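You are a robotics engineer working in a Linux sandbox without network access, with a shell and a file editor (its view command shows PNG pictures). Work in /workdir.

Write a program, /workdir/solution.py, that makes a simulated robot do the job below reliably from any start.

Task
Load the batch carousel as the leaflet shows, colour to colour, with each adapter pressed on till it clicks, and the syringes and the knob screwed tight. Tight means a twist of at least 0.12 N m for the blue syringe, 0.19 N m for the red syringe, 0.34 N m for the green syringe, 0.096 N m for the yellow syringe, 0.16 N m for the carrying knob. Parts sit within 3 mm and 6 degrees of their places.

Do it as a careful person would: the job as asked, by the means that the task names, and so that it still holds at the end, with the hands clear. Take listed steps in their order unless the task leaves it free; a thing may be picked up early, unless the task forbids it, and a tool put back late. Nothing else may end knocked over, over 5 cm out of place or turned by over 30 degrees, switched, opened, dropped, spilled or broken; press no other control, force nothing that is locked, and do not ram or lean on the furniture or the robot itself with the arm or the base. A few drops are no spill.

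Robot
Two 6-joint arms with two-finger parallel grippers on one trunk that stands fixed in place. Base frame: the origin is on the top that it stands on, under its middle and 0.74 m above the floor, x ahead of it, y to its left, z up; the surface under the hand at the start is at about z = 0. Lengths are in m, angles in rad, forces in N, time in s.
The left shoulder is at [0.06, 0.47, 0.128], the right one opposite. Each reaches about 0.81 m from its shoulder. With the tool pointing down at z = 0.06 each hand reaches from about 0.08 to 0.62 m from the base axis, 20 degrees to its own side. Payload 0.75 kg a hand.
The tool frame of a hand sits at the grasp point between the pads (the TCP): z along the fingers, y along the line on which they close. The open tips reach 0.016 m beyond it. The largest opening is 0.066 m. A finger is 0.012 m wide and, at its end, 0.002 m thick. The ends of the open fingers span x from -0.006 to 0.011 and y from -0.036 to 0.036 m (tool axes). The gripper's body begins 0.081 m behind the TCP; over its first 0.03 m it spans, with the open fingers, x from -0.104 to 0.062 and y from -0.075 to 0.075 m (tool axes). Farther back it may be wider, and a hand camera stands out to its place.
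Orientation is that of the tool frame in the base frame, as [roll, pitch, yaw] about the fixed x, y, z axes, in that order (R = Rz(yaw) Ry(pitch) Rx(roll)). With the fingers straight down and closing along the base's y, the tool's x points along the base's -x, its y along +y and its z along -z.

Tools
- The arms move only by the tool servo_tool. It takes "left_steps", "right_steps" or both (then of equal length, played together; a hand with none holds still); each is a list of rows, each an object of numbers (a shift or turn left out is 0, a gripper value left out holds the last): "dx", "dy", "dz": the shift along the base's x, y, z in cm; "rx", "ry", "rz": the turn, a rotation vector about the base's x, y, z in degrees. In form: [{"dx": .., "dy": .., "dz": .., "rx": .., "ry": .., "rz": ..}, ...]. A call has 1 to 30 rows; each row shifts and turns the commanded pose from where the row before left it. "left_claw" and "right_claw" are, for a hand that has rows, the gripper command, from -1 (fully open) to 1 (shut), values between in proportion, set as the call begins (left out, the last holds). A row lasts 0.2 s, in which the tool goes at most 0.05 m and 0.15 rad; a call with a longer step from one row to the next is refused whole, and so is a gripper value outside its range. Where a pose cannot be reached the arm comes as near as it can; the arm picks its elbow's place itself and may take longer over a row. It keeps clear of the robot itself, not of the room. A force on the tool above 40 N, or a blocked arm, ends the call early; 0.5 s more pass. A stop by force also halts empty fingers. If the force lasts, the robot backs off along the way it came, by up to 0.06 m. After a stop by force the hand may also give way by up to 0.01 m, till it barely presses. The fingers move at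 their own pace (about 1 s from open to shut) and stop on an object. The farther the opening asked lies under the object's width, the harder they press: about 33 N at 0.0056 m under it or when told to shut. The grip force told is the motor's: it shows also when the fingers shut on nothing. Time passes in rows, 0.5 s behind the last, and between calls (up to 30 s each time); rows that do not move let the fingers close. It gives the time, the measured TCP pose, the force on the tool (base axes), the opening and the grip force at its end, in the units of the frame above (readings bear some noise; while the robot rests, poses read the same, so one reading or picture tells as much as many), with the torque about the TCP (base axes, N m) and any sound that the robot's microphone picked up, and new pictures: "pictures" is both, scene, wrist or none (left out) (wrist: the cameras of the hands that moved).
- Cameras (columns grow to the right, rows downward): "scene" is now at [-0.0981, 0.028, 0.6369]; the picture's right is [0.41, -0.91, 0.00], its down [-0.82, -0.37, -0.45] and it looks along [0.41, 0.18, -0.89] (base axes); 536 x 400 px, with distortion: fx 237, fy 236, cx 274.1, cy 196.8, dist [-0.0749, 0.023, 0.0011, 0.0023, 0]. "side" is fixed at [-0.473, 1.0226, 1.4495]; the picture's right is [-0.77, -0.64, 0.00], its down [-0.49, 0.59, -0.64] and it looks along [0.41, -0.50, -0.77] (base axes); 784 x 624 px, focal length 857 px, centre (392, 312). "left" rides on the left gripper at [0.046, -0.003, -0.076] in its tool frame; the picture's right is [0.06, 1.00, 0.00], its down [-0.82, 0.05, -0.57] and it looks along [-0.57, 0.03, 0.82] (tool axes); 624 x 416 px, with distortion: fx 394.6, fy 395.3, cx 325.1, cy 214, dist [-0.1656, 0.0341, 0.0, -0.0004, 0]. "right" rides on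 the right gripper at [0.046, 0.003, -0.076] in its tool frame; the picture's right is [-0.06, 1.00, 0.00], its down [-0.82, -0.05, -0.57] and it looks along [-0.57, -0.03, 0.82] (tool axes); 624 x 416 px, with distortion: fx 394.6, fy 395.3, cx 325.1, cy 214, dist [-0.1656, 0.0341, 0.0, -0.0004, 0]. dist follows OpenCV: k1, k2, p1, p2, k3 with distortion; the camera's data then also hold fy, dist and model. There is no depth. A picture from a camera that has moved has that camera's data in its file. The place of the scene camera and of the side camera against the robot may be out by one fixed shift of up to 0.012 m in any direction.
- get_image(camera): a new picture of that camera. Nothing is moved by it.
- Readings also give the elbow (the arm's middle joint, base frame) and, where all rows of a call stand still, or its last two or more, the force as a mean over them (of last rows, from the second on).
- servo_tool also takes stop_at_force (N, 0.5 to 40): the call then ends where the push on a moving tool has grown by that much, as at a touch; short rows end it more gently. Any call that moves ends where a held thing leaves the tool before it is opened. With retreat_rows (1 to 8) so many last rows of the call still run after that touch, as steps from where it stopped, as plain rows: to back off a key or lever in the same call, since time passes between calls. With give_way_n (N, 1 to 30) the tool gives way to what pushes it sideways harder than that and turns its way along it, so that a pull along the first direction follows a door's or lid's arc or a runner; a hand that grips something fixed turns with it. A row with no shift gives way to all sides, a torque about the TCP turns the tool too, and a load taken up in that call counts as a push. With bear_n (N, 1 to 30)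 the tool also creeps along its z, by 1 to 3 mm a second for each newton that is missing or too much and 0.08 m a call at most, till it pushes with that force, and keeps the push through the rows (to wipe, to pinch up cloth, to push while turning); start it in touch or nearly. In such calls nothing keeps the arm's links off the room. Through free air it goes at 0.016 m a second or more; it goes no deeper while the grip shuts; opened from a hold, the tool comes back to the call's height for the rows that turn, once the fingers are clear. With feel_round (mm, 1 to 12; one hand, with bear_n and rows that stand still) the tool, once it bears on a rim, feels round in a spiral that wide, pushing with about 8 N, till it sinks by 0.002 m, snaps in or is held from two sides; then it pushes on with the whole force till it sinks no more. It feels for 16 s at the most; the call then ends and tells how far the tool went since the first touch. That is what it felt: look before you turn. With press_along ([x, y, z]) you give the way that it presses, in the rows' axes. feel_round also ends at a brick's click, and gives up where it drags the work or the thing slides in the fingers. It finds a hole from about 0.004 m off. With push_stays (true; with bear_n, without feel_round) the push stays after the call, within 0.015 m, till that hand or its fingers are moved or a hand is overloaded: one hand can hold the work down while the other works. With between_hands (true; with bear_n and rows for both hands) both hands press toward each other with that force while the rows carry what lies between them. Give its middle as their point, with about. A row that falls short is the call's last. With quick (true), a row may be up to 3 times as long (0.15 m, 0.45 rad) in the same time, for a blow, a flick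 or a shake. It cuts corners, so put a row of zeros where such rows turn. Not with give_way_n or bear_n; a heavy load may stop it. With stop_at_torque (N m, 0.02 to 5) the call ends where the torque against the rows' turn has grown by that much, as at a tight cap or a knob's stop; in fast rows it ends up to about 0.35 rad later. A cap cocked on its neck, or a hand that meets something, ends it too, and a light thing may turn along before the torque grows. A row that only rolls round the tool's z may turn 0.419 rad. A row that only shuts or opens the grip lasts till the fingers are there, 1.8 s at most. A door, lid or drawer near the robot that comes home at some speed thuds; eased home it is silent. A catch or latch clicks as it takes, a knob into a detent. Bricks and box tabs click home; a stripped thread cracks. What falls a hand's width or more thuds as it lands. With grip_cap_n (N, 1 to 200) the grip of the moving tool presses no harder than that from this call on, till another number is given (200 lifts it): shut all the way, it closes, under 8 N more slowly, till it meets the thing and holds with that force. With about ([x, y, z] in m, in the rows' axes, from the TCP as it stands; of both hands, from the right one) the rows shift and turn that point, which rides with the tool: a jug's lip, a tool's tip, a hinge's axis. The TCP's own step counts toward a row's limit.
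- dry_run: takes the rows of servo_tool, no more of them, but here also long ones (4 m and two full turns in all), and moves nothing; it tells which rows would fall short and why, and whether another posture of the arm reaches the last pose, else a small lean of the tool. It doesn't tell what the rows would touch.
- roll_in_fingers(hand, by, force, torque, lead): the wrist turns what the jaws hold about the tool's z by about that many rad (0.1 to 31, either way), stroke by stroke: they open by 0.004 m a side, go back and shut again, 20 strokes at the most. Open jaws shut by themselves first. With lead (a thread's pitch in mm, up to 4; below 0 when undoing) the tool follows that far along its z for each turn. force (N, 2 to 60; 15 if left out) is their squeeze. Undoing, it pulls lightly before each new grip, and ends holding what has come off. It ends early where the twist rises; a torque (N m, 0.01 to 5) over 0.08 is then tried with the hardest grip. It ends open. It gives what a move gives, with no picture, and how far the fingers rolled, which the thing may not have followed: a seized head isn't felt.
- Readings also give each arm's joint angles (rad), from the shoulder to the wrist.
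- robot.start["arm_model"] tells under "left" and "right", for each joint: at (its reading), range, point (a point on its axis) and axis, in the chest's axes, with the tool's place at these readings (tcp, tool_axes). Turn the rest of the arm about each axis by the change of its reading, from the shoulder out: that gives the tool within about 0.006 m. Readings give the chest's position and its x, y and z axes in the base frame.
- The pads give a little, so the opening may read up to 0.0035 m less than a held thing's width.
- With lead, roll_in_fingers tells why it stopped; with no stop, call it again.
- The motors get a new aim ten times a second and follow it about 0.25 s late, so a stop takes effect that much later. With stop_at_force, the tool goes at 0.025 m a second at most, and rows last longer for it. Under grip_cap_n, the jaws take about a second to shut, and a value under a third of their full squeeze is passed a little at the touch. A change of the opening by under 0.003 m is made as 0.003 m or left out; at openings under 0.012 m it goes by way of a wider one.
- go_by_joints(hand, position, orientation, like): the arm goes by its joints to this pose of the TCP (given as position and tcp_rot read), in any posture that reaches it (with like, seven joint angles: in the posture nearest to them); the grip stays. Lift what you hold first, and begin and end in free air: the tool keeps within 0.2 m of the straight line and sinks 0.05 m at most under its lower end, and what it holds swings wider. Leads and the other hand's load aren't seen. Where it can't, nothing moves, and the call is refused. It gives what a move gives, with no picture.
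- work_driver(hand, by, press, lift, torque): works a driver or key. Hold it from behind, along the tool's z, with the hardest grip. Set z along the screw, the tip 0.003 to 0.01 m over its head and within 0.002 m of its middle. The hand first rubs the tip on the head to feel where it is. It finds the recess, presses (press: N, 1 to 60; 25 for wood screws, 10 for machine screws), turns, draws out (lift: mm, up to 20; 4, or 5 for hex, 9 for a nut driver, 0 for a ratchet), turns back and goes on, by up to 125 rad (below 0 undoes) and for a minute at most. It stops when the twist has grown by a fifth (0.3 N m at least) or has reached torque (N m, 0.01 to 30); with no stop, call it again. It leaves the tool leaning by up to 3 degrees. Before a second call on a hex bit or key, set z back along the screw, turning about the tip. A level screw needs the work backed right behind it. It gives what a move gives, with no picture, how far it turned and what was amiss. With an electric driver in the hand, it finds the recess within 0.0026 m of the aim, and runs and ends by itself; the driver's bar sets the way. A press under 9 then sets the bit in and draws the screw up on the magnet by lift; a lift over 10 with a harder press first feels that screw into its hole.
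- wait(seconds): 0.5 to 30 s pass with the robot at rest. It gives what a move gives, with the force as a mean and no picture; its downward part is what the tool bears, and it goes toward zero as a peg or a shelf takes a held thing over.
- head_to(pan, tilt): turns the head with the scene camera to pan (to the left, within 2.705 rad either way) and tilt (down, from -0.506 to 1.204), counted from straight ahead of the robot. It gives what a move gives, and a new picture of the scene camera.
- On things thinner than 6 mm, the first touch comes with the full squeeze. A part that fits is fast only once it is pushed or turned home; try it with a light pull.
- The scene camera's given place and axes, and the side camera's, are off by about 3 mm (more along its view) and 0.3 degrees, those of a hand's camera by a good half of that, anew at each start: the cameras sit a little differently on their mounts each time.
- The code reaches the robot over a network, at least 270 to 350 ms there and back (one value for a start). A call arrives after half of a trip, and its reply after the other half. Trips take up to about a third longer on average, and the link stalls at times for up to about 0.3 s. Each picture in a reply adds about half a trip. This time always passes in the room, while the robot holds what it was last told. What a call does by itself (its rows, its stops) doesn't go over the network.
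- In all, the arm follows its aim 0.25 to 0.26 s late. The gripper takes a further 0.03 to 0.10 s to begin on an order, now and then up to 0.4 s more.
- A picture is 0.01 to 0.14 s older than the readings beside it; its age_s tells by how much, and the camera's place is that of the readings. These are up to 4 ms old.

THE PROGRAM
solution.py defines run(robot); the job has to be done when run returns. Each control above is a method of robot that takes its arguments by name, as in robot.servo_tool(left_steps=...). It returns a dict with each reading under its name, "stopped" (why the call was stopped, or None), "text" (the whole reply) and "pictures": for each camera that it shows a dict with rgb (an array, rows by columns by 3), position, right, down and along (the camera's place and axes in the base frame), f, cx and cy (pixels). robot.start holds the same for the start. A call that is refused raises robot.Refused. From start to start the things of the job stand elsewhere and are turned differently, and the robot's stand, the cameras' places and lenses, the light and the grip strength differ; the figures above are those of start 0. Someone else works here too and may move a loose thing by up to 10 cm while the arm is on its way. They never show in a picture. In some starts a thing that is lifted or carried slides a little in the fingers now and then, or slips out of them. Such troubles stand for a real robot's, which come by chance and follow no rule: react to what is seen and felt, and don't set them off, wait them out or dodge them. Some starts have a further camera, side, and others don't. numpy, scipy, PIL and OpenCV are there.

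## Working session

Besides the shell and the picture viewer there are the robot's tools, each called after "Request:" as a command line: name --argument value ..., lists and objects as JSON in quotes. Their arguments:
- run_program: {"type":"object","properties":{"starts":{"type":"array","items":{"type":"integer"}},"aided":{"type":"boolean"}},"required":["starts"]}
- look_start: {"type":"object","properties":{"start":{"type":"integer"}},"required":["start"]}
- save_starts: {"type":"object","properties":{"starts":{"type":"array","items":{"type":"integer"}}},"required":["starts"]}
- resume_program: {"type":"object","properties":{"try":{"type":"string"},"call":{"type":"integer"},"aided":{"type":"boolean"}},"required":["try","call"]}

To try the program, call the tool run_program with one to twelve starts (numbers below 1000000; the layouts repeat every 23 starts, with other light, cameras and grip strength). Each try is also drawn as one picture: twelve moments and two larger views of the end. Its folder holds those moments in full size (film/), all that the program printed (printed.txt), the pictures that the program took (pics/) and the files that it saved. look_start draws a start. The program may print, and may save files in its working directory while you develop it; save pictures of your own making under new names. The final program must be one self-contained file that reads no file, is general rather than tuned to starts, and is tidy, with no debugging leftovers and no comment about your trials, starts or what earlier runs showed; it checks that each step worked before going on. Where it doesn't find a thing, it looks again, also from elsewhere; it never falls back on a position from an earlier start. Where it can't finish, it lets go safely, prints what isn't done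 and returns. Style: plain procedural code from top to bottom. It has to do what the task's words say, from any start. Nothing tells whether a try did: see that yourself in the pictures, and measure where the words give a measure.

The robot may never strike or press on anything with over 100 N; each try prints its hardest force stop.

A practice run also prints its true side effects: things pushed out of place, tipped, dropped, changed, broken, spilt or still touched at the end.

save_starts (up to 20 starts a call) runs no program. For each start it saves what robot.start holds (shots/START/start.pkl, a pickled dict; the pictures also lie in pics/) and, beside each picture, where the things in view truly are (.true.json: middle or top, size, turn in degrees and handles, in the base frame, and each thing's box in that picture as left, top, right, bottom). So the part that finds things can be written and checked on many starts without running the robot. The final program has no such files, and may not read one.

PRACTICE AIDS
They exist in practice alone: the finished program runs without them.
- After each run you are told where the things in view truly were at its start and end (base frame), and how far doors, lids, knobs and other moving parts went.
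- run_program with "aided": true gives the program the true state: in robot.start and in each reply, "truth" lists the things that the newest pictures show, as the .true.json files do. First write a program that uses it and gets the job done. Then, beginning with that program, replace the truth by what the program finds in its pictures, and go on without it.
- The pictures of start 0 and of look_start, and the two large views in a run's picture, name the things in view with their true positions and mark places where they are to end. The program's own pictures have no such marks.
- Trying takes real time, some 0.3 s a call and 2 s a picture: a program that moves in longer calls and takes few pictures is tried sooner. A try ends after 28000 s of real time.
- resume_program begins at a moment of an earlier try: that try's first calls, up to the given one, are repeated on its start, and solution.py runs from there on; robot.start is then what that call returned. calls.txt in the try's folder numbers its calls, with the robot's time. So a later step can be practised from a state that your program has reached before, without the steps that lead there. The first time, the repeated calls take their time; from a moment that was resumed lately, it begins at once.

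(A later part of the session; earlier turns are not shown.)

View /workdir/v/m0.png

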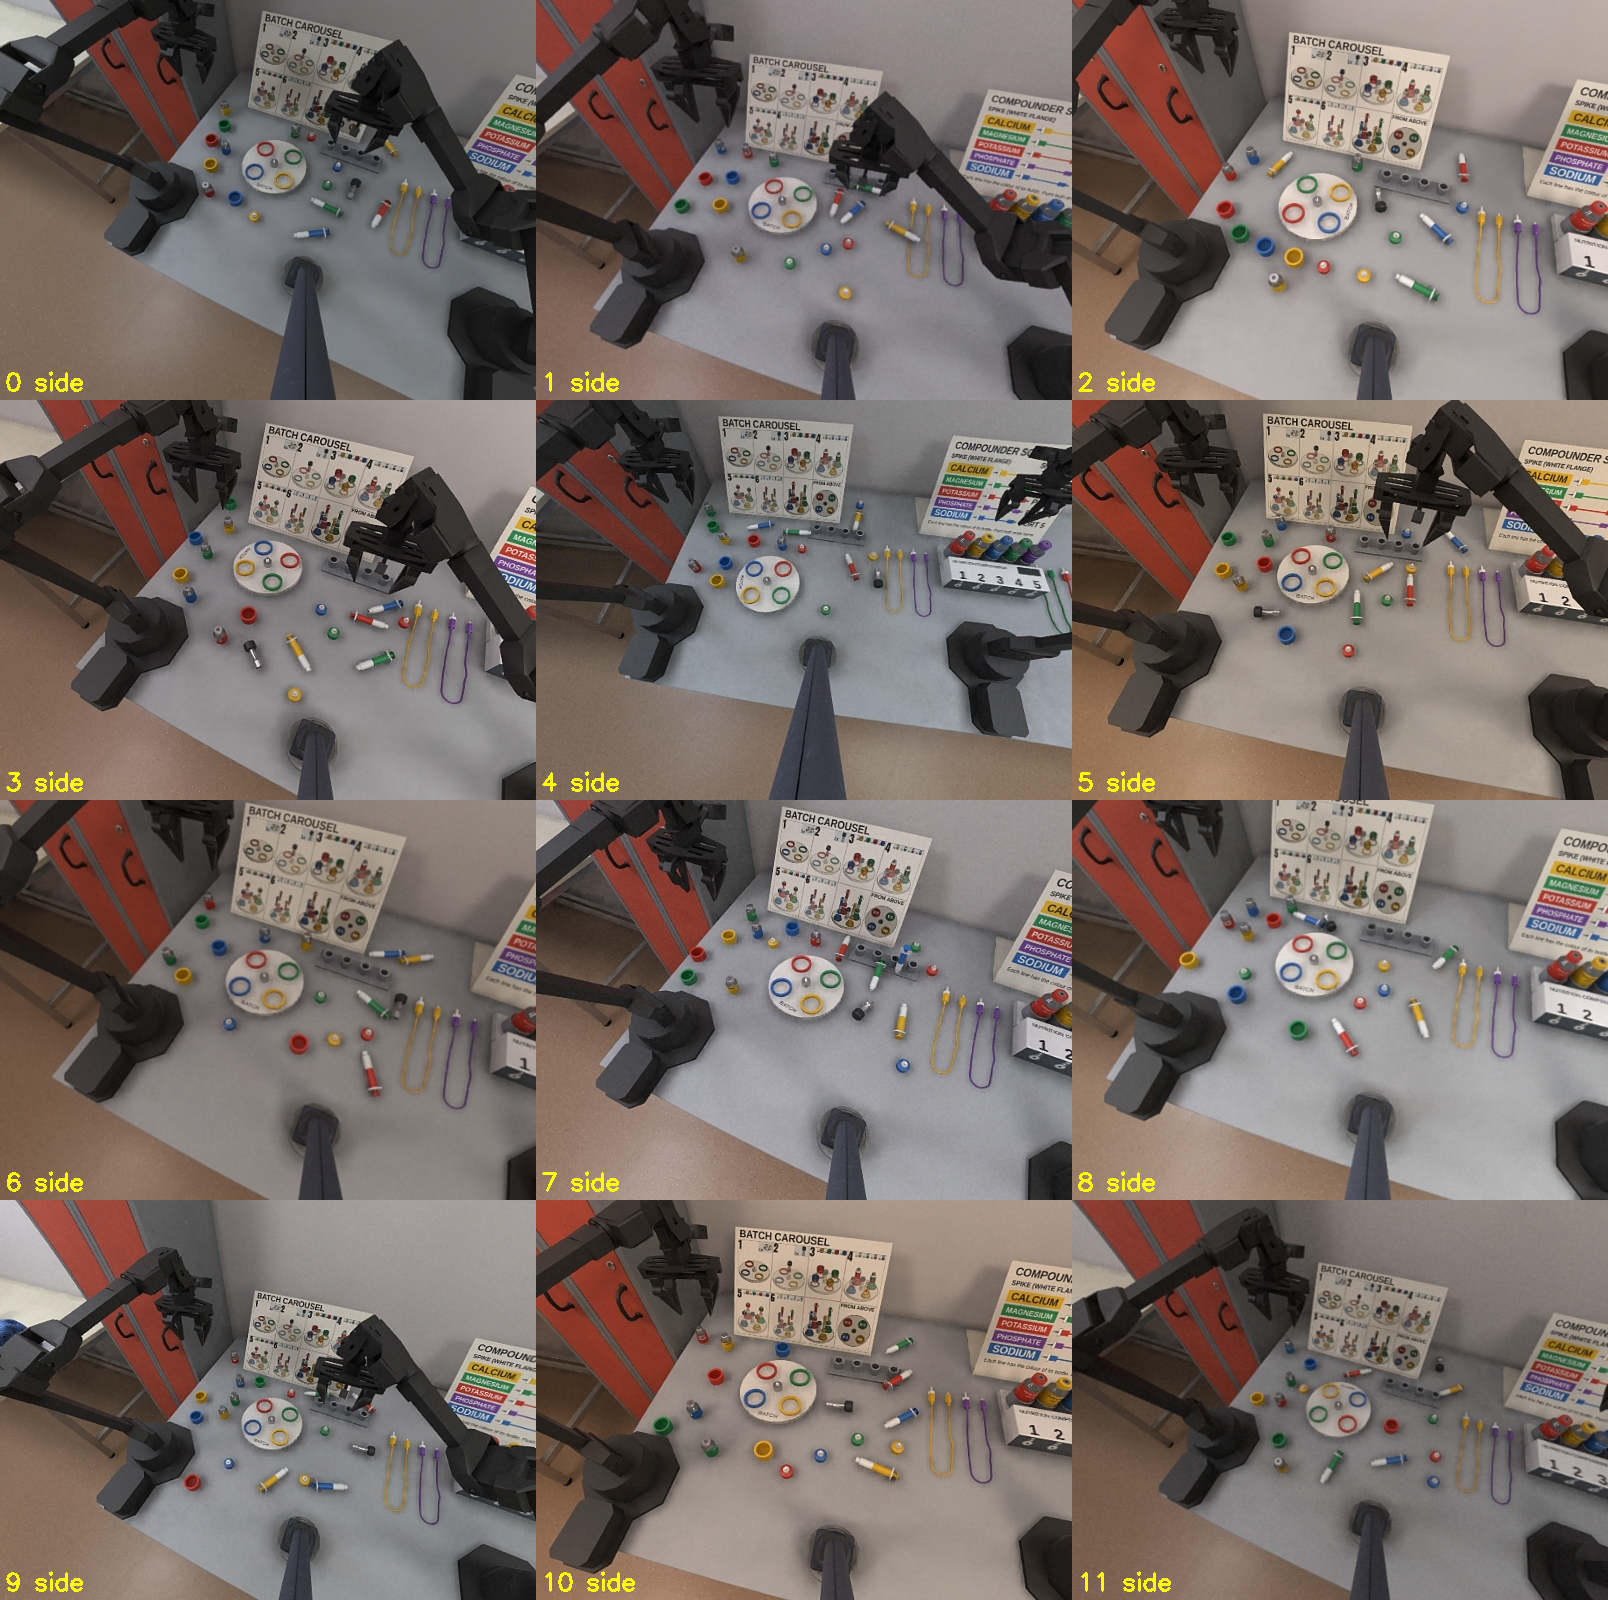

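View /workdir/v/m1.png

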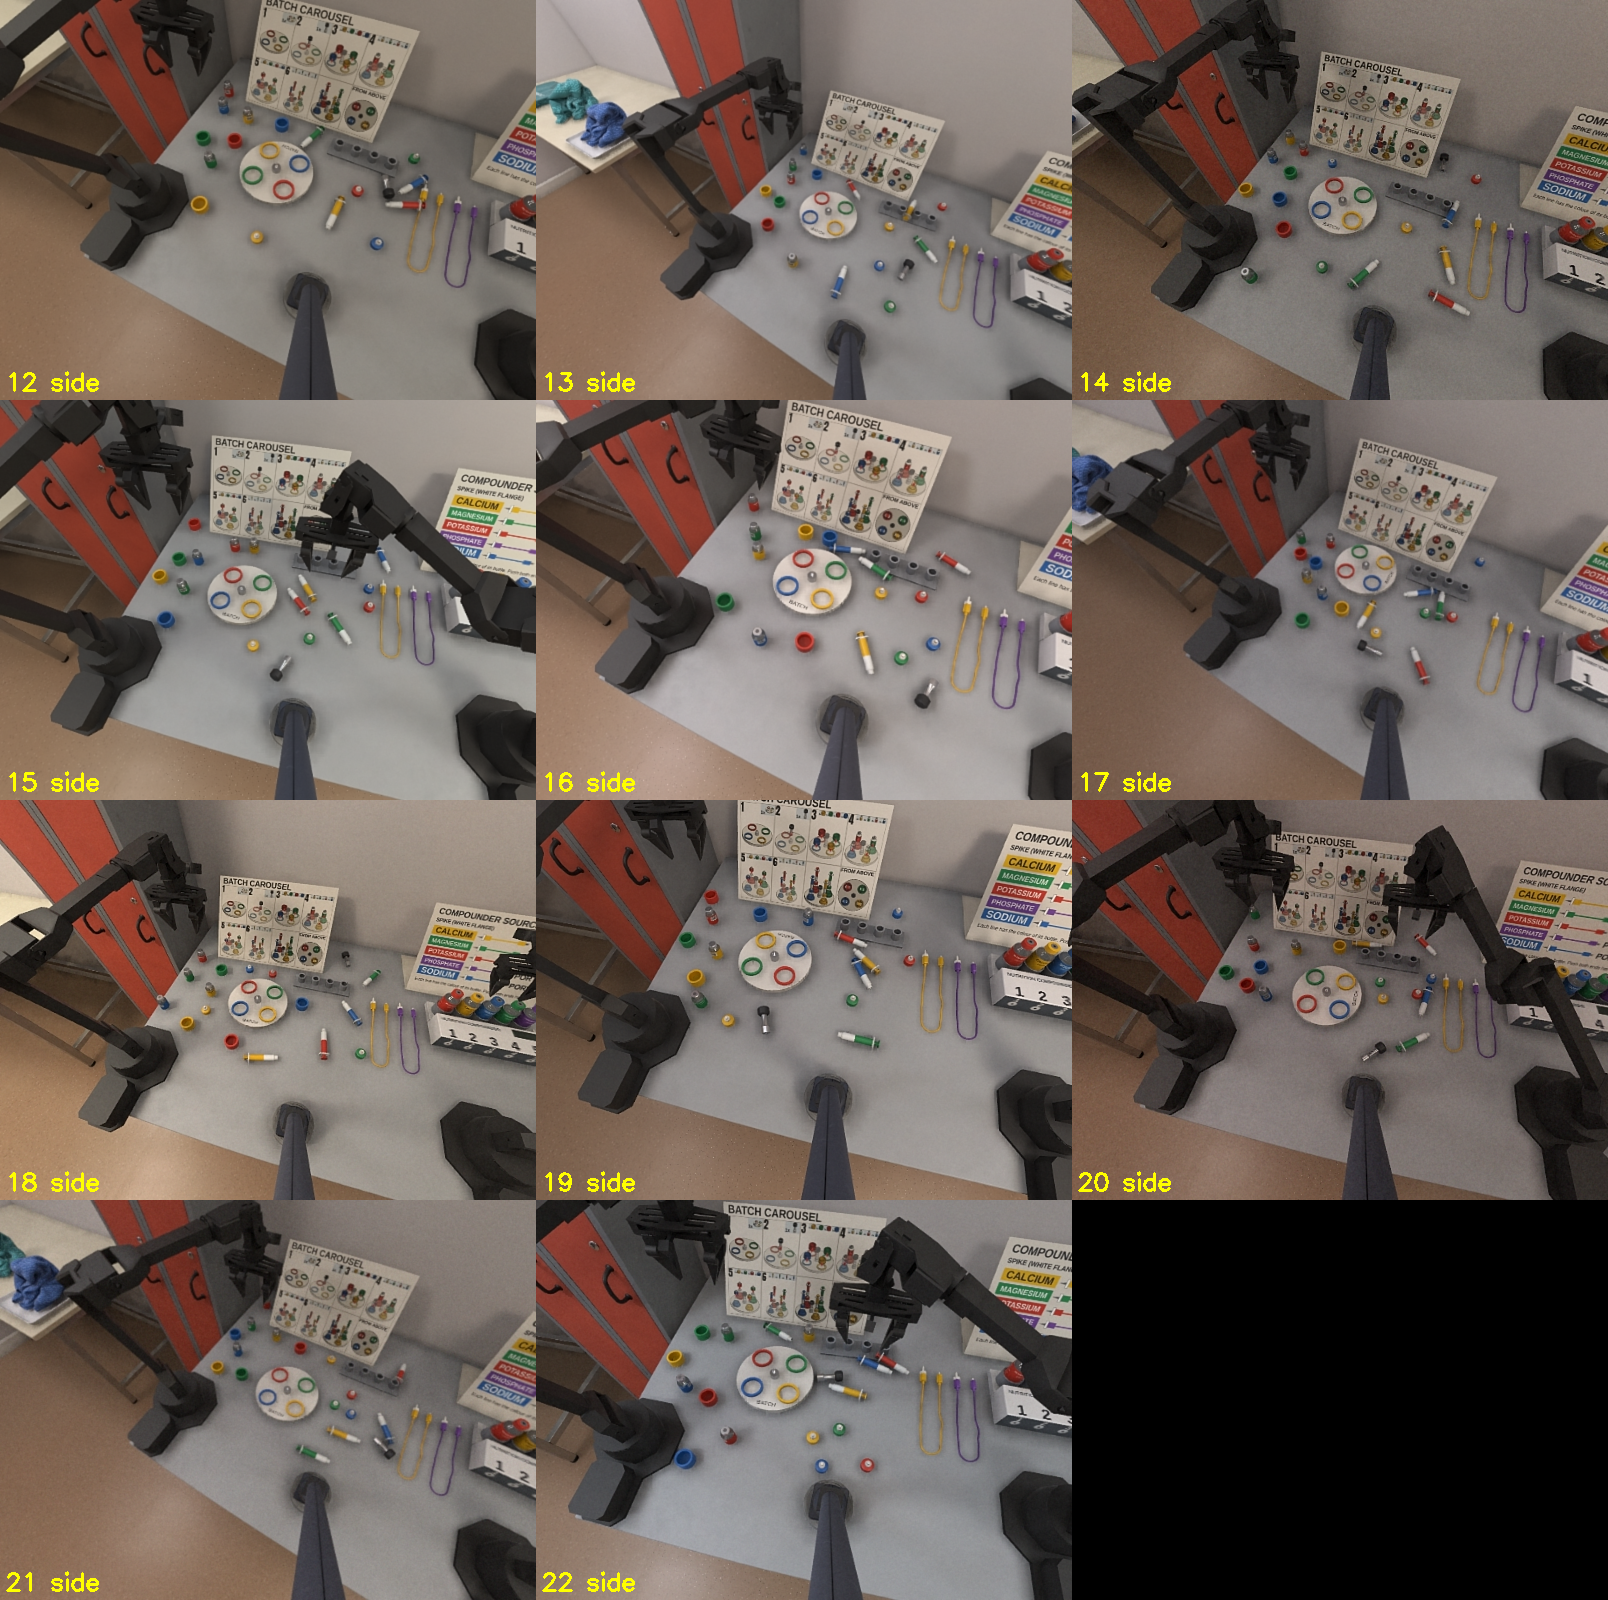

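```bash
cd /workdir; cat > dev/tr.py <<'E'
import json,glob
from collections import defaultdict
D=defaultdict(list)
for s in range(23):
    T={}
    for f in glob.glob(f'shots/{s}/pics/*.true.json'):
        for t in json.load(open(f))['things']: T[t['name']]=t
    for n,t in T.items(): D[n].append((s,t))
for n,l in D.items():
    print(n,l[0][1]['size'],len(l))
    print('   ',' '.join(f"{s}:({t['centre'][0]:.2f},{t['centre'][1]:.2f}"+(f",z{t['centre'][2]},t{t['tilt']},y{t['yaw']:.0f}" if 'syr' in n or 'knob' in n else '')+")" for s,t in l))
E
python3 dev/tr.py
```

```text
batch carousel [0.2, 0.2, 0.048] 23
    0:(0.28,0.20) 1:(0.33,0.23) 2:(0.29,0.21) 3:(0.39,0.28) 4:(0.20,0.18) 5:(0.34,0.19) 6:(0.29,0.24) 7:(0.31,0.21) 8:(0.33,0.23) 9:(0.29,0.19) 10:(0.36,0.20) 11:(0.28,0.19) 12:(0.27,0.19) 13:(0.33,0.21) 14:(0.29,0.19) 15:(0.31,0.21) 16:(0.29,0.19) 17:(0.36,0.22) 18:(0.34,0.19) 19:(0.33,0.21) 20:(0.26,0.15) 21:(0.24,0.19) 22:(0.29,0.19)
blue vial cup [0.042, 0.042, 0.024] 23
    0:(0.13,0.26) 1:(0.38,0.42) 2:(0.14,0.29) 3:(0.39,0.54) 4:(0.26,0.34) 5:(0.14,0.21) 6:(0.34,0.40) 7:(0.48,0.33) 8:(0.19,0.38) 9:(0.21,0.43) 10:(0.50,0.23) 11:(0.41,0.35) 12:(0.43,0.25) 13:(0.48,0.34) 14:(0.24,0.37) 15:(0.18,0.39) 16:(0.44,0.20) 17:(0.30,0.38) 18:(0.37,0.04) 19:(0.48,0.30) 20:(0.31,0.38) 21:(0.37,0.48) 22:(0.03,0.33)
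blue vial [0.03, 0.03, 0.057] 23
    0:(0.27,0.37) 1:(0.49,0.52) 2:(0.39,0.45) 3:(0.20,0.42) 4:(0.35,0.16) 5:(0.50,0.34) 6:(0.42,0.30) 7:(0.42,0.42) 8:(0.46,0.47) 9:(0.40,0.37) 10:(0.24,0.39) 11:(0.45,0.46) 12:(0.42,0.44) 13:(0.58,0.46) 14:(0.37,0.48) 15:(0.40,0.38) 16:(0.09,0.23) 17:(0.21,0.29) 18:(0.25,0.50) 19:(0.48,0.16) 20:(0.22,0.32) 21:(0.30,0.42) 22:(0.21,0.41)
red vial cup [0.042, 0.042, 0.024] 23
    0:(0.29,0.43) 1:(0.35,0.50) 2:(0.21,0.44) 3:(0.22,0.26) 4:(0.36,0.27) 5:(0.35,0.34) 6:(0.16,0.10) 7:(0.28,0.54) 8:(0.44,0.39) 9:(0.02,0.32) 10:(0.36,0.38) 11:(0.28,0.02) 12:(0.32,0.35) 13:(0.19,0.37) 14:(0.15,0.31) 15:(0.55,0.46) 16:(0.13,0.14) 17:(0.31,0.44) 18:(0.18,0.22) 19:(0.52,0.48) 20:(0.24,0.39) 21:(0.43,0.24) 22:(0.20,0.34)
red vial [0.03, 0.03, 0.057] 23
    0:(0.12,0.34) 1:(0.49,0.42) 2:(0.31,0.48) 3:(0.13,0.29) 4:(0.23,0.43) 5:(0.48,0.17) 6:(0.48,0.52) 7:(0.46,0.25) 8:(0.39,0.51) 9:(0.52,0.45) 10:(0.49,0.48) 11:(0.23,0.37) 12:(0.49,0.46) 13:(0.40,0.41) 14:(0.44,0.40) 15:(0.48,0.28) 16:(0.47,0.46) 17:(0.40,0.38) 18:(0.49,0.47) 19:(0.43,0.44) 20:(0.39,0.43) 21:(0.57,0.46) 22:(0.10,0.25)
green vial cup [0.042, 0.042, 0.024] 23
    0:(0.36,0.43) 1:(0.23,0.52) 2:(0.16,0.37) 3:(0.59,0.53) 4:(0.41,0.43) 5:(0.42,0.48) 6:(0.41,0.50) 7:(0.20,0.52) 8:(0.14,0.20) 9:(0.44,0.30) 10:(0.19,0.45) 11:(0.11,0.31) 12:(0.29,0.44) 13:(0.29,0.39) 14:(0.34,0.39) 15:(0.39,0.45) 16:(0.14,0.36) 17:(0.11,0.30) 18:(0.45,0.37) 19:(0.34,0.48) 20:(0.27,0.48) 21:(0.23,0.36) 22:(0.40,0.44)
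green vial [0.03, 0.03, 0.057] 23
    0:(0.43,0.19) 1:(0.48,0.32) 2:(0.44,0.15) 3:(0.35,0.47) 4:(0.47,0.47) 5:(0.43,0.35) 6:(0.25,0.51) 7:(0.48,0.48) 8:(0.50,0.36) 9:(0.32,0.34) 10:(0.16,0.31) 11:(0.32,0.38) 12:(0.23,0.37) 13:(0.47,0.45) 14:(0.00,0.32) 15:(0.28,0.38) 16:(0.37,0.40) 17:(0.37,0.48) 18:(0.38,0.47) 19:(0.16,0.36) 20:(0.53,0.49) 21:(0.44,0.45) 22:(0.40,0.36)
yellow vial cup [0.042, 0.042, 0.024] 23
    0:(0.20,0.38) 1:(0.27,0.41) 2:(0.14,0.22) 3:(0.25,0.49) 4:(0.19,0.34) 5:(0.30,0.45) 6:(0.22,0.44) 7:(0.38,0.49) 8:(0.24,0.55) 9:(0.29,0.47) 10:(0.18,0.19) 11:(0.21,0.45) 12:(0.10,0.33) 13:(0.31,0.47) 14:(0.23,0.49) 15:(0.31,0.47) 16:(0.43,0.27) 17:(0.19,0.22) 18:(0.20,0.38) 19:(0.22,0.40) 20:(0.44,0.15) 21:(0.21,0.45) 22:(0.29,0.48)
yellow vial [0.03, 0.03, 0.057] 23
    0:(0.43,0.46) 1:(0.14,0.28) 2:(0.07,0.23) 3:(0.47,0.47) 4:(0.35,0.37) 5:(0.27,0.38) 6:(0.45,0.18) 7:(0.22,0.38) 8:(0.37,0.44) 9:(0.26,0.35) 10:(0.48,0.40) 11:(0.05,0.26) 12:(0.41,0.35) 13:(0.12,0.23) 14:(0.47,0.47) 15:(0.48,0.22) 16:(0.31,0.36) 17:(0.24,0.37) 18:(0.34,0.36) 19:(0.31,0.38) 20:(0.40,0.28) 21:(0.43,0.34) 22:(0.44,0.13)
blue vial adapter [0.029, 0.029, 0.029] 23
    0:(0.36,0.02) 1:(0.22,0.07) 2:(0.39,-0.14) 3:(0.32,0.09) 4:(0.59,-0.09) 5:(0.54,-0.06) 6:(0.14,0.26) 7:(0.19,-0.08) 8:(0.30,0.04) 9:(0.11,0.25) 10:(0.20,0.06) 11:(0.16,-0.13) 12:(0.19,-0.11) 13:(0.24,-0.01) 14:(0.43,0.28) 15:(0.41,-0.15) 16:(0.24,-0.13) 17:(0.58,-0.10) 18:(0.48,0.27) 19:(0.58,-0.10) 20:(0.38,-0.15) 21:(0.27,-0.02) 22:(0.08,0.03)
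blue syringe [0.03, 0.019, 0.098] 23
    0:(0.12,0.02,z0.009,t89,y30) 1:(0.35,0.03,z0.009,t89,y60) 2:(0.31,-0.09,z0.009,t89,y-36) 3:(0.39,-0.06,z0.009,t89,y41) 4:(0.43,0.26,z0.009,t89,y19) 5:(0.54,-0.21,z0.009,t89,y-52) 6:(0.51,-0.03,z0.009,t89,y25) 7:(0.46,-0.00,z0.057,t0,y-94) 8:(0.47,0.30,z0.009,t89,y-13) 9:(0.16,-0.04,z0.009,t89,y-161) 10:(0.34,-0.12,z0.009,t89,y40) 11:(0.17,-0.00,z0.009,t89,y30) 12:(0.39,-0.16,z0.009,t89,y54) 13:(0.14,0.08,z0.009,t89,y-84) 14:(0.37,-0.12,z0.016,t90,y-102) 15:(0.54,-0.19,z0.009,t89,y111) 16:(0.42,0.14,z0.009,t89,y-162) 17:(0.36,0.04,z0.012,t85,y123) 18:(0.38,-0.12,z0.009,t89,y-52) 19:(0.34,-0.03,z0.009,t89,y124) 20:(0.29,-0.13,z0.009,t89,y78) 21:(0.28,-0.12,z0.009,t89,y-52) 22:(0.38,-0.06,z0.011,t87,y163)
red vial adapter [0.029, 0.029, 0.029] 23
    0:(0.44,0.14) 1:(0.25,0.02) 2:(0.14,0.15) 3:(0.37,-0.12) 4:(0.35,0.10) 5:(0.14,0.05) 6:(0.25,-0.04) 7:(0.50,-0.09) 8:(0.25,0.09) 9:(0.43,0.17) 10:(0.15,0.13) 11:(0.23,-0.12) 12:(0.31,-0.03) 13:(0.57,-0.14) 14:(0.54,-0.17) 15:(0.35,-0.15) 16:(0.36,-0.08) 17:(0.33,-0.08) 18:(0.48,0.17) 19:(0.41,-0.15) 20:(0.32,-0.11) 21:(0.34,0.01) 22:(0.11,-0.07)
red syringe [0.03, 0.019, 0.098] 23
    0:(0.26,-0.14,z0.009,t89,y76) 1:(0.38,0.08,z0.009,t89,y87) 2:(0.53,-0.14,z0.009,t89,y-81) 3:(0.34,-0.03,z0.009,t89,y-177) 4:(0.30,-0.07,z0.009,t89,y-68) 5:(0.34,-0.08,z0.009,t89,y-87) 6:(0.16,-0.07,z0.009,t89,y-60) 7:(0.48,0.16,z0.009,t89,y-88) 8:(0.16,0.10,z0.009,t89,y-44) 9:(0.49,-0.08,z0.009,t89,y-30) 10:(0.46,-0.10,z0.016,t90,y-134) 11:(0.44,0.18,z0.009,t89,y-144) 12:(0.32,-0.15,z0.012,t85,y26) 13:(0.48,0.18,z0.009,t89,y139) 14:(0.12,-0.15,z0.009,t89,y171) 15:(0.32,0.05,z0.009,t89,y-46) 16:(0.50,-0.14,z0.009,t89,y162) 17:(0.15,-0.04,z0.009,t89,y-47) 18:(0.24,-0.05,z0.009,t89,y-82) 19:(0.44,0.02,z0.011,t86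,y166) 20:(0.51,-0.13,z0.009,t89,y133) 21:(0.50,-0.11,z0.013,t83,y-94) 22:(0.40,-0.11,z0.013,t83,y158)
green vial adapter [0.029, 0.029, 0.029] 23
    0:(0.28,0.03) 1:(0.16,0.15) 2:(0.26,0.01) 3:(0.26,0.04) 4:(0.14,-0.01) 5:(0.29,-0.02) 6:(0.30,0.09) 7:(0.57,-0.03) 8:(0.25,0.39) 9:(0.33,0.02) 10:(0.26,-0.02) 11:(0.35,-0.10) 12:(0.48,-0.15) 13:(0.14,-0.07) 14:(0.09,0.17) 15:(0.21,-0.00) 16:(0.18,-0.07) 17:(0.30,-0.00) 18:(0.24,-0.16) 19:(0.25,-0.01) 20:(0.34,0.00) 21:(0.28,0.04) 22:(0.18,0.00)
green syringe [0.03, 0.019, 0.098] 23
    0:(0.22,0.01,z0.009,t89,y-6) 1:(0.45,-0.01,z0.017,t89,y176) 2:(0.15,-0.06,z0.009,t89,y-14) 3:(0.23,-0.07,z0.009,t89,y44) 4:(0.42,0.12,z0.012,t93,y-178) 5:(0.26,0.05,z0.009,t89,y-81) 6:(0.34,-0.03,z0.009,t89,y-25) 7:(0.41,0.05,z0.013,t83,y90) 8:(0.45,-0.09,z0.009,t89,y60) 9:(0.47,0.08,z0.012,t85,y-75) 10:(0.59,-0.10,z0.009,t89,y43) 11:(0.10,0.14,z0.009,t89,y81) 12:(0.43,0.15,z0.009,t89,y71) 13:(0.36,-0.12,z0.009,t89,y144) 14:(0.12,0.06,z0.009,t89,y-116) 15:(0.26,-0.08,z0.009,t89,y129) 16:(0.39,0.05,z0.015,t93,y-17) 17:(0.35,-0.03,z0.009,t89,y-81) 18:(0.55,-0.18,z0.009,t89,y56) 19:(0.15,-0.04,z0.009,t89,y-2) 20:(0.17,-0.11,z0.009,t89,y-143) 21:(0.10,0.04,z0.009,t89,y-176) 22:(0.44,0.22,z0.009,t89,y156)
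yellow vial adapter [0.029, 0.029, 0.029] 23
    0:(0.10,0.18) 1:(0.12,0.00) 2:(0.14,0.05) 3:(0.08,0.07) 4:(0.35,-0.14) 5:(0.41,-0.08) 6:(0.21,0.03) 7:(0.41,0.36) 8:(0.37,0.06) 9:(0.15,0.03) 10:(0.26,-0.11) 11:(0.31,0.33) 12:(0.08,0.16) 13:(0.39,0.01) 14:(0.28,-0.01) 15:(0.16,0.13) 16:(0.33,0.02) 17:(0.18,0.10) 18:(0.27,0.35) 19:(0.13,0.27) 20:(0.28,-0.01) 21:(0.44,0.12) 22:(0.15,0.06)
```

Request:
look_start --start 7

```text
time: 0.0
left_position: [0.276, 0.4314, 0.2752]
left_tcp_rot: [3.14, -0.008, -3.142]
left_contact_force: [1.0, -0.4, -0.9]
left_ft_torque: [0.02, 0.01, -0.02]
left_width: 0.066
left_grasp_force: 0.2
left_joint angles: [0.178, -0.442, 0.0, 1.845, 0.0, 1.749, 0.178]
left_elbow: [-0.013, 0.483, 0.4251]
right_position: [0.396, -0.4694, 0.2036]
right_tcp_rot: [3.141, -0.012, 3.14]
right_contact_force: [0.4, -0.9, 0.1]
right_ft_torque: [0.02, 0.04, 0.04]
right_width: 0.066
right_grasp_force: 0.1
right_joint angles: [0.002, -0.066, 0.0, 1.73, 0.0, 1.491, 0.002]
right_elbow: [0.0999, -0.4701, 0.431]
chest position: [0.0, 0.0001, 0.1281]
chest axes: [[1.0, 0.0, 0.0], [0.0, 1.0, 0.0], [0.0, 0.0, 1.0]]
head pan, tilt: [0.4, 1.007]
pictures: runs/003_start7/pics/000_scene.png, runs/003_start7/pics/000_right.png, runs/003_start7/pics/000_left.png, runs/003_start7/pics/000_side.png
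```

```bash
cd /workdir; cat > solution.py <<'E'
import numpy as np, pickle
from scipy.spatial.transform import Rotation as Ro
def pose(r,h): return np.array(r[h+'_position']), Ro.from_euler('xyz',r[h+'_tcp_rot']).as_matrix()
def ori(yaw,pitch):
    return (Ro.from_euler('z',yaw,degrees=True)*Ro.from_euler('y',-pitch,degrees=True)).as_matrix()@np.diag([-1.,1,-1])
def run(robot):
    r=robot.start
    def go(h,p,R,pic='wrist',**k):
        nonlocal r
        p0,R0=pose(r,h)
        d=np.array(p)-p0; w=Ro.from_matrix(R@R0.T).as_rotvec()
        n=int(max(np.linalg.norm(d)/0.03,np.linalg.norm(w)/0.1))+1
        row=dict(zip(['dx','dy','dz','rx','ry','rz'],[float(x) for x in list(d*100/n)+list(np.degrees(w)/n)]))
        r=robot.servo_tool(**{h+'_steps':[row]*n+[{}]*2},pictures=pic,**k)
        print('cmd',p,'\n',r['text'])
    go('left',[0.30,0.33,0.25],ori(0,0))
    go('left',[0.40,0.33,0.20],ori(0,20))
    go('left',[0.45,0.33,0.19],ori(0,30))
    go('left',[0.45,0.23,0.19],ori(0,30))
    go('left',[0.45,0.13,0.19],ori(0,30))
    go('left',[0.46,0.13,0.12],ori(0,25))
    go('left',[0.46,0.23,0.12],ori(0,25))
    go('left',[0.46,0.33,0.12],ori(0,25))
    go('left',[0.29,0.21,0.15],ori(0,0))
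    go('left',[0.29,0.21,0.10],ori(0,0))
    go('left',[0.30,-0.05,0.10],ori(-30,0))
    go('left',[0.15,0.25,0.10],ori(-60,0))
    go('left',[0.30,0.44,0.10],ori(0,0))
    r=robot.head_to(pan=0.3,tilt=1.1); print(r['text'])
E
```

```text
(no output)
```

Request:
run_program --starts '[2]' --aided true

```text
start 2: the program ran to its end; ended at 34 s after 14 calls; force stops 0; side effects: none; picture: runs/004_start2/film.png
truly, at the start (base frame, m): batch carousel middle [0.291, 0.214, 0.024], turned 0.0 degrees; blue vial cup middle [0.144, 0.292, 0.012], turned 76.0 degrees; blue vial middle [0.385, 0.446, 0.029], turned 59.0 degrees; red vial cup middle [0.208, 0.436, 0.012], turned 79.0 degrees; red vial middle [0.313, 0.481, 0.029], turned 42.0 degrees; green vial cup middle [0.157, 0.367, 0.012], turned 147.0 degrees; green vial middle [0.443, 0.152, 0.029], turned 117.0 degrees; yellow vial cup middle [0.137, 0.216, 0.012], turned -172.0 degrees; yellow vial middle [0.07, 0.227, 0.029], turned 56.0 degrees; blue vial adapter middle [0.39, -0.144, 0.015], turned 98.0 degrees; blue syringe middle [0.31, -0.085, 0.009], turned -36.0 degrees; red vial adapter middle [0.138, 0.146, 0.015], turned 116.0 degrees; red syringe middle [0.53, -0.135, 0.009], turned -81.0 degrees; green vial adapter middle [0.257, 0.005, 0.015], turned 168.0 degrees; green syringe middle [0.153, -0.063, 0.009], turned -14.0 degrees; yellow vial adapter middle [0.144, 0.054, 0.015], turned -111.0 degrees
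truly, at the end (base frame, m): batch carousel middle [0.291, 0.214, 0.024], turned 0.0 degrees; blue vial cup middle [0.144, 0.292, 0.012], turned 76.0 degrees; blue vial middle [0.385, 0.446, 0.029], turned 59.0 degrees; red vial cup middle [0.208, 0.436, 0.012], turned 79.0 degrees; red vial middle [0.313, 0.481, 0.029], turned 42.0 degrees; green vial cup middle [0.157, 0.367, 0.012], turned 147.0 degrees; green vial middle [0.443, 0.152, 0.029], turned 117.0 degrees; yellow vial cup middle [0.137, 0.216, 0.012], turned -172.0 degrees; yellow vial middle [0.07, 0.227, 0.029], turned 56.0 degrees; blue vial adapter middle [0.39, -0.144, 0.015], turned 98.0 degrees; blue syringe middle [0.31, -0.085, 0.009], turned -36.0 degrees; red vial adapter middle [0.138, 0.146, 0.015], turned 116.0 degrees; red syringe middle [0.53, -0.135, 0.009], turned -81.0 degrees; green vial adapter middle [0.257, 0.005, 0.015], turned 168.0 degrees; green syringe middle [0.153, -0.063, 0.009], turned -14.0 degrees; yellow vial adapter middle [0.144, 0.054, 0.015], turned -111.0 degrees
: [0.1488, 0.251, 0.1043]
left_tcp_rot: [-3.136, 0.002, 2.1]
left_contact_force: [4.2, -9.1, -0.7]
left_mean force: [3.61, -7.83, -0.61]
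left_ft_torque: [-0.25, -0.18, -0.04]
left_width: 0.066
left_grasp_force: 0.1
left_joint angles: [1.18, -0.312, 0.0, 2.323, 0.007, 1.129, 0.134]
left_elbow: [0.0461, 0.5031, 0.432]
right_position: [0.3953, -0.4695, 0.2029]
right_tcp_rot: [-3.138, -0.012, -3.14]
right_contact_force: [0.9, -0.3, -0.4]
right_mean force: [0.92, 0.15, 0.45]
right_ft_torque: [0.04, 0.02, 0.01]
right_width: 0.066
right_grasp_force: 0.1
right_joint angles: [0.003, -0.068, 0.0, 1.733, -0.003, 1.489, 0.002]
right_elbow: [0.0988, -0.47, 0.431]
left joints allow a turn about the tool's z of: [3.142, -2.793]
chest position: [-0.0, -0.0002, 0.1281]
chest axes: [[1.0, 0.0, 0.0], [0.0, 1.0, 0.0], [0.0, 0.0, 1.0]]
head pan, tilt: [0.291, 0.97]
cmd [0.3, 0.44, 0.1] 
 time: 31.7
left_position: [0.2929, 0.4407, 0.0989]
left_tcp_rot: [-3.14, -0.004, 3.131]
left_contact_force: [-7.7, 0.0, -0.7]
left_mean force: [-7.46, 0.86, -0.69]
left_ft_torque: [0.0, 0.21, 0.03]
left_width: 0.066
left_grasp_force: 0.1
left_joint angles: [0.124, -0.305, 0.0, 2.337, 0.002, 1.114, 0.11]
left_elbow: [0.0269, 0.4739, 0.4319]
right_position: [0.3953, -0.4695, 0.2029]
right_tcp_rot: [-3.138, -0.012, -3.14]
right_contact_force: [1.8, -0.1, 0.9]
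right_mean force: [0.73, 0.02, 0.55]
right_ft_torque: [0.02, 0.05, 0.03]
right_width: 0.066
right_grasp_force: 0.1
right_joint angles: [0.003, -0.068, 0.0, 1.733, -0.003, 1.489, 0.002]
right_elbow: [0.0988, -0.47, 0.431]
left joints allow a turn about the tool's z of: [3.142, -2.793]
chest position: [-0.0, -0.0002, 0.1281]
chest axes: [[1.0, 0.0, 0.0], [0.0, 1.0, 0.0], [0.0, 0.0, 1.0]]
head pan, tilt: [0.291, 0.97]
time: 33.3
left_position: [0.2932, 0.4407, 0.0991]
left_tcp_rot: [-3.14, -0.004, 3.131]
left_contact_force: [-6.4, -0.1, -0.1]
left_ft_torque: [0.0, 0.2, 0.03]
left_width: 0.066
left_grasp_force: 0.1
left_joint angles: [0.124, -0.304, 0.0, 2.335, 0.002, 1.114, 0.11]
left_elbow: [0.0269, 0.4739, 0.4319]
right_position: [0.3953, -0.4695, 0.2029]
right_tcp_rot: [-3.138, -0.012, -3.14]
right_contact_force: [1.0, 0.3, 0.7]
right_ft_torque: [0.05, 0.07, 0.0]
right_width: 0.066
right_grasp_force: 0.0
right_joint angles: [0.003, -0.068, 0.0, 1.733, -0.003, 1.489, 0.002]
right_elbow: [0.0988, -0.47, 0.431]
chest position: [-0.0, -0.0002, 0.1281]
chest axes: [[1.0, 0.0, 0.0], [0.0, 1.0, 0.0], [0.0, 0.0, 1.0]]
head pan, tilt: [0.298, 1.098]
```

```bash
cd /workdir; ls runs/004_start2 runs/004_start2/*; cat runs/004_start2/calls.txt; grep -E "cmd|left_position|left_tcp_rot|left_mean|left_joint a" runs/004_start2/printed.txt; cat > dev/grid.py <<'E'
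import sys,cv2,numpy as np
out=sys.argv[1]; cols=int(sys.argv[2]); sc=float(sys.argv[3]); fs=sys.argv[4:]
ims=[]
for f in fs:
    i=cv2.imread(f); i=cv2.resize(i,None,fx=sc,fy=sc,interpolation=cv2.INTER_CUBIC if sc>1 else cv2.INTER_AREA)
    cv2.putText(i,f.split('/')[-1][:-4],(3,14),0,0.5,(0,255,255),1); ims.append(i)
H=max(i.shape[0] for i in ims);W=max(i.shape[1] for i in ims)
ims=[np.pad(i,((0,H-i.shape[0]),(0,W-i.shape[1]),(0,0))) for i in ims]
while len(ims)%cols: ims.append(ims[0]*0)
cv2.imwrite(out,np.vstack([np.hstack(ims[r:r+cols]) for r in range(0,len(ims),cols)]))
E
python3 dev/grid.py v/g.png 3 1 runs/004_start2/pics/*left.png
```

```text
runs/004_start2/calls.txt
runs/004_start2/film.png
runs/004_start2/printed.txt
runs/004_start2/solution.py

runs/004_start2:
calls.txt
film
film.png
pics
printed.txt
solution.py

runs/004_start2/film:
00_0s.png
01_6s.png
02_6s.png
03_12s.png
04_19s.png
05_19s.png
06_24s.png
07_24s.png
08_32s.png
09_33s.png
10_33s.png
11_34s.png

runs/004_start2/pics:
000_left.json
000_left.png
000_right.json
000_right.png
000_scene.json
000_scene.png
000_side.json
000_side.png
001_left.json
001_left.png
002_left.json
002_left.png
003_left.json
003_left.png
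005_left.json
005_left.png
006_left.json
006_left.png
007_left.json
007_left.png
009_left.json
009_left.png
010_left.json
010_left.png
011_left.json
011_left.png
013_left.json
013_left.png
014_left.json
014_left.png
016_left.json
016_left.png
017_left.json
017_left.png
019_scene.json
019_scene.png
1 2.1 s servo_tool
2 4.3 s servo_tool
3 6.0 s servo_tool
4 8.1 s servo_tool
5 10.3 s servo_tool
6 12.2 s servo_tool
7 14.4 s servo_tool
8 16.5 s servo_tool
9 19.4 s servo_tool
10 21.2 s servo_tool
11 24.5 s servo_tool
12 28.2 s servo_tool
13 31.7 s servo_tool
14 33.3 s head_to
cmd [0.3, 0.33, 0.25] 
left_position: [0.3005, 0.3315, 0.2491]
left_tcp_rot: [3.134, -0.011, -3.141]
left_mean force: [8.4, -4.74, 4.58]
left_joint angles: [0.524, -0.258, 0.0, 1.778, 0.0, 1.635, 0.524]
cmd [0.4, 0.33, 0.2] 
left_position: [0.3962, 0.3309, 0.2033]
left_tcp_rot: [-3.136, 0.365, 3.14]
left_mean force: [0.84, -0.33, 4.82]
left_joint angles: [0.48, -0.19, 0.0, 1.908, -0.18, 1.1, 0.532]
cmd [0.45, 0.33, 0.19] 
left_position: [0.4494, 0.328, 0.1865]
left_tcp_rot: [3.138, 0.522, 3.134]
left_mean force: [-2.56, 1.06, 2.01]
left_joint angles: [0.456, -0.093, 0.0, 1.908, -0.29, 0.873, 0.585]
cmd [0.45, 0.23, 0.19] 
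left_position: [0.4501, 0.2306, 0.1872]
left_tcp_rot: [3.14, 0.515, -3.138]
left_mean force: [-6.69, 5.45, -2.04]
left_joint angles: [0.688, 0.084, 0.0, 1.693, -0.386, 0.993, 0.843]
cmd [0.45, 0.13, 0.19] 
left_position: [0.4513, 0.131, 0.1887]
left_tcp_rot: [3.138, 0.523, 3.14]
left_mean force: [-8.19, 9.67, -4.03]
left_joint angles: [0.862, 0.314, 0.0, 1.368, -0.433, 1.14, 0.981]
cmd [0.46, 0.13, 0.12] 
left_position: [0.4618, 0.128, 0.1244]
left_tcp_rot: [-3.136, 0.447, -3.138]
left_mean force: [0.8, -1.8, 4.39]
left_joint angles: [0.824, 0.41, 0.0, 1.414, -0.374, 1.033, 0.974]
cmd [0.46, 0.23, 0.12] 
left_position: [0.4586, 0.2296, 0.112]
left_tcp_rot: [3.129, 0.419, 3.14]
left_mean force: [10.91, -8.57, -1.05]
left_joint angles: [0.653, 0.215, 0.0, 1.745, -0.339, 0.878, 0.831]
cmd [0.46, 0.33, 0.12] 
left_position: [0.461, 0.331, 0.1219]
left_tcp_rot: [-3.136, 0.433, -3.14]
left_mean force: [10.8, -5.04, -0.57]
left_joint angles: [0.412, 0.042, 0.0, 1.948, -0.239, 0.764, 0.552]
cmd [0.29, 0.21, 0.15] 
left_position: [0.2899, 0.2135, 0.1562]
left_tcp_rot: [3.138, 0.019, -3.141]
left_mean force: [-5.67, 6.3, -4.14]
left_joint angles: [0.85, -0.026, 0.0, 1.843, -0.016, 1.314, 0.852]
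cmd [0.29, 0.21, 0.1] 
left_position: [0.2909, 0.2067, 0.1043]
left_tcp_rot: [-3.131, 0.011, -3.138]
left_mean force: [1.06, -0.85, 4.47]
left_joint angles: [0.852, 0.045, 0.0, 1.943, 0.0, 1.141, 0.853]
cmd [0.3, -0.05, 0.1] 
left_position: [0.3009, -0.051, 0.0925]
left_tcp_rot: [3.14, -0.014, 2.618]
left_mean force: [-5.64, 11.57, -0.69]
left_joint angles: [1.134, 0.951, 0.0, 0.49, 0.007, 1.712, 0.611]
cmd [0.15, 0.25, 0.1] 
left_position: [0.1488, 0.251, 0.1043]
left_tcp_rot: [-3.136, 0.002, 2.1]
left_mean force: [3.61, -7.83, -0.61]
left_joint angles: [1.18, -0.312, 0.0, 2.323, 0.007, 1.129, 0.134]
cmd [0.3, 0.44, 0.1] 
left_position: [0.2929, 0.4407, 0.0989]
left_tcp_rot: [-3.14, -0.004, 3.131]
left_mean force: [-7.46, 0.86, -0.69]
left_joint angles: [0.124, -0.305, 0.0, 2.337, 0.002, 1.114, 0.11]
left_position: [0.2932, 0.4407, 0.0991]
left_tcp_rot: [-3.14, -0.004, 3.131]
left_joint angles: [0.124, -0.304, 0.0, 2.335, 0.002, 1.114, 0.11]
```

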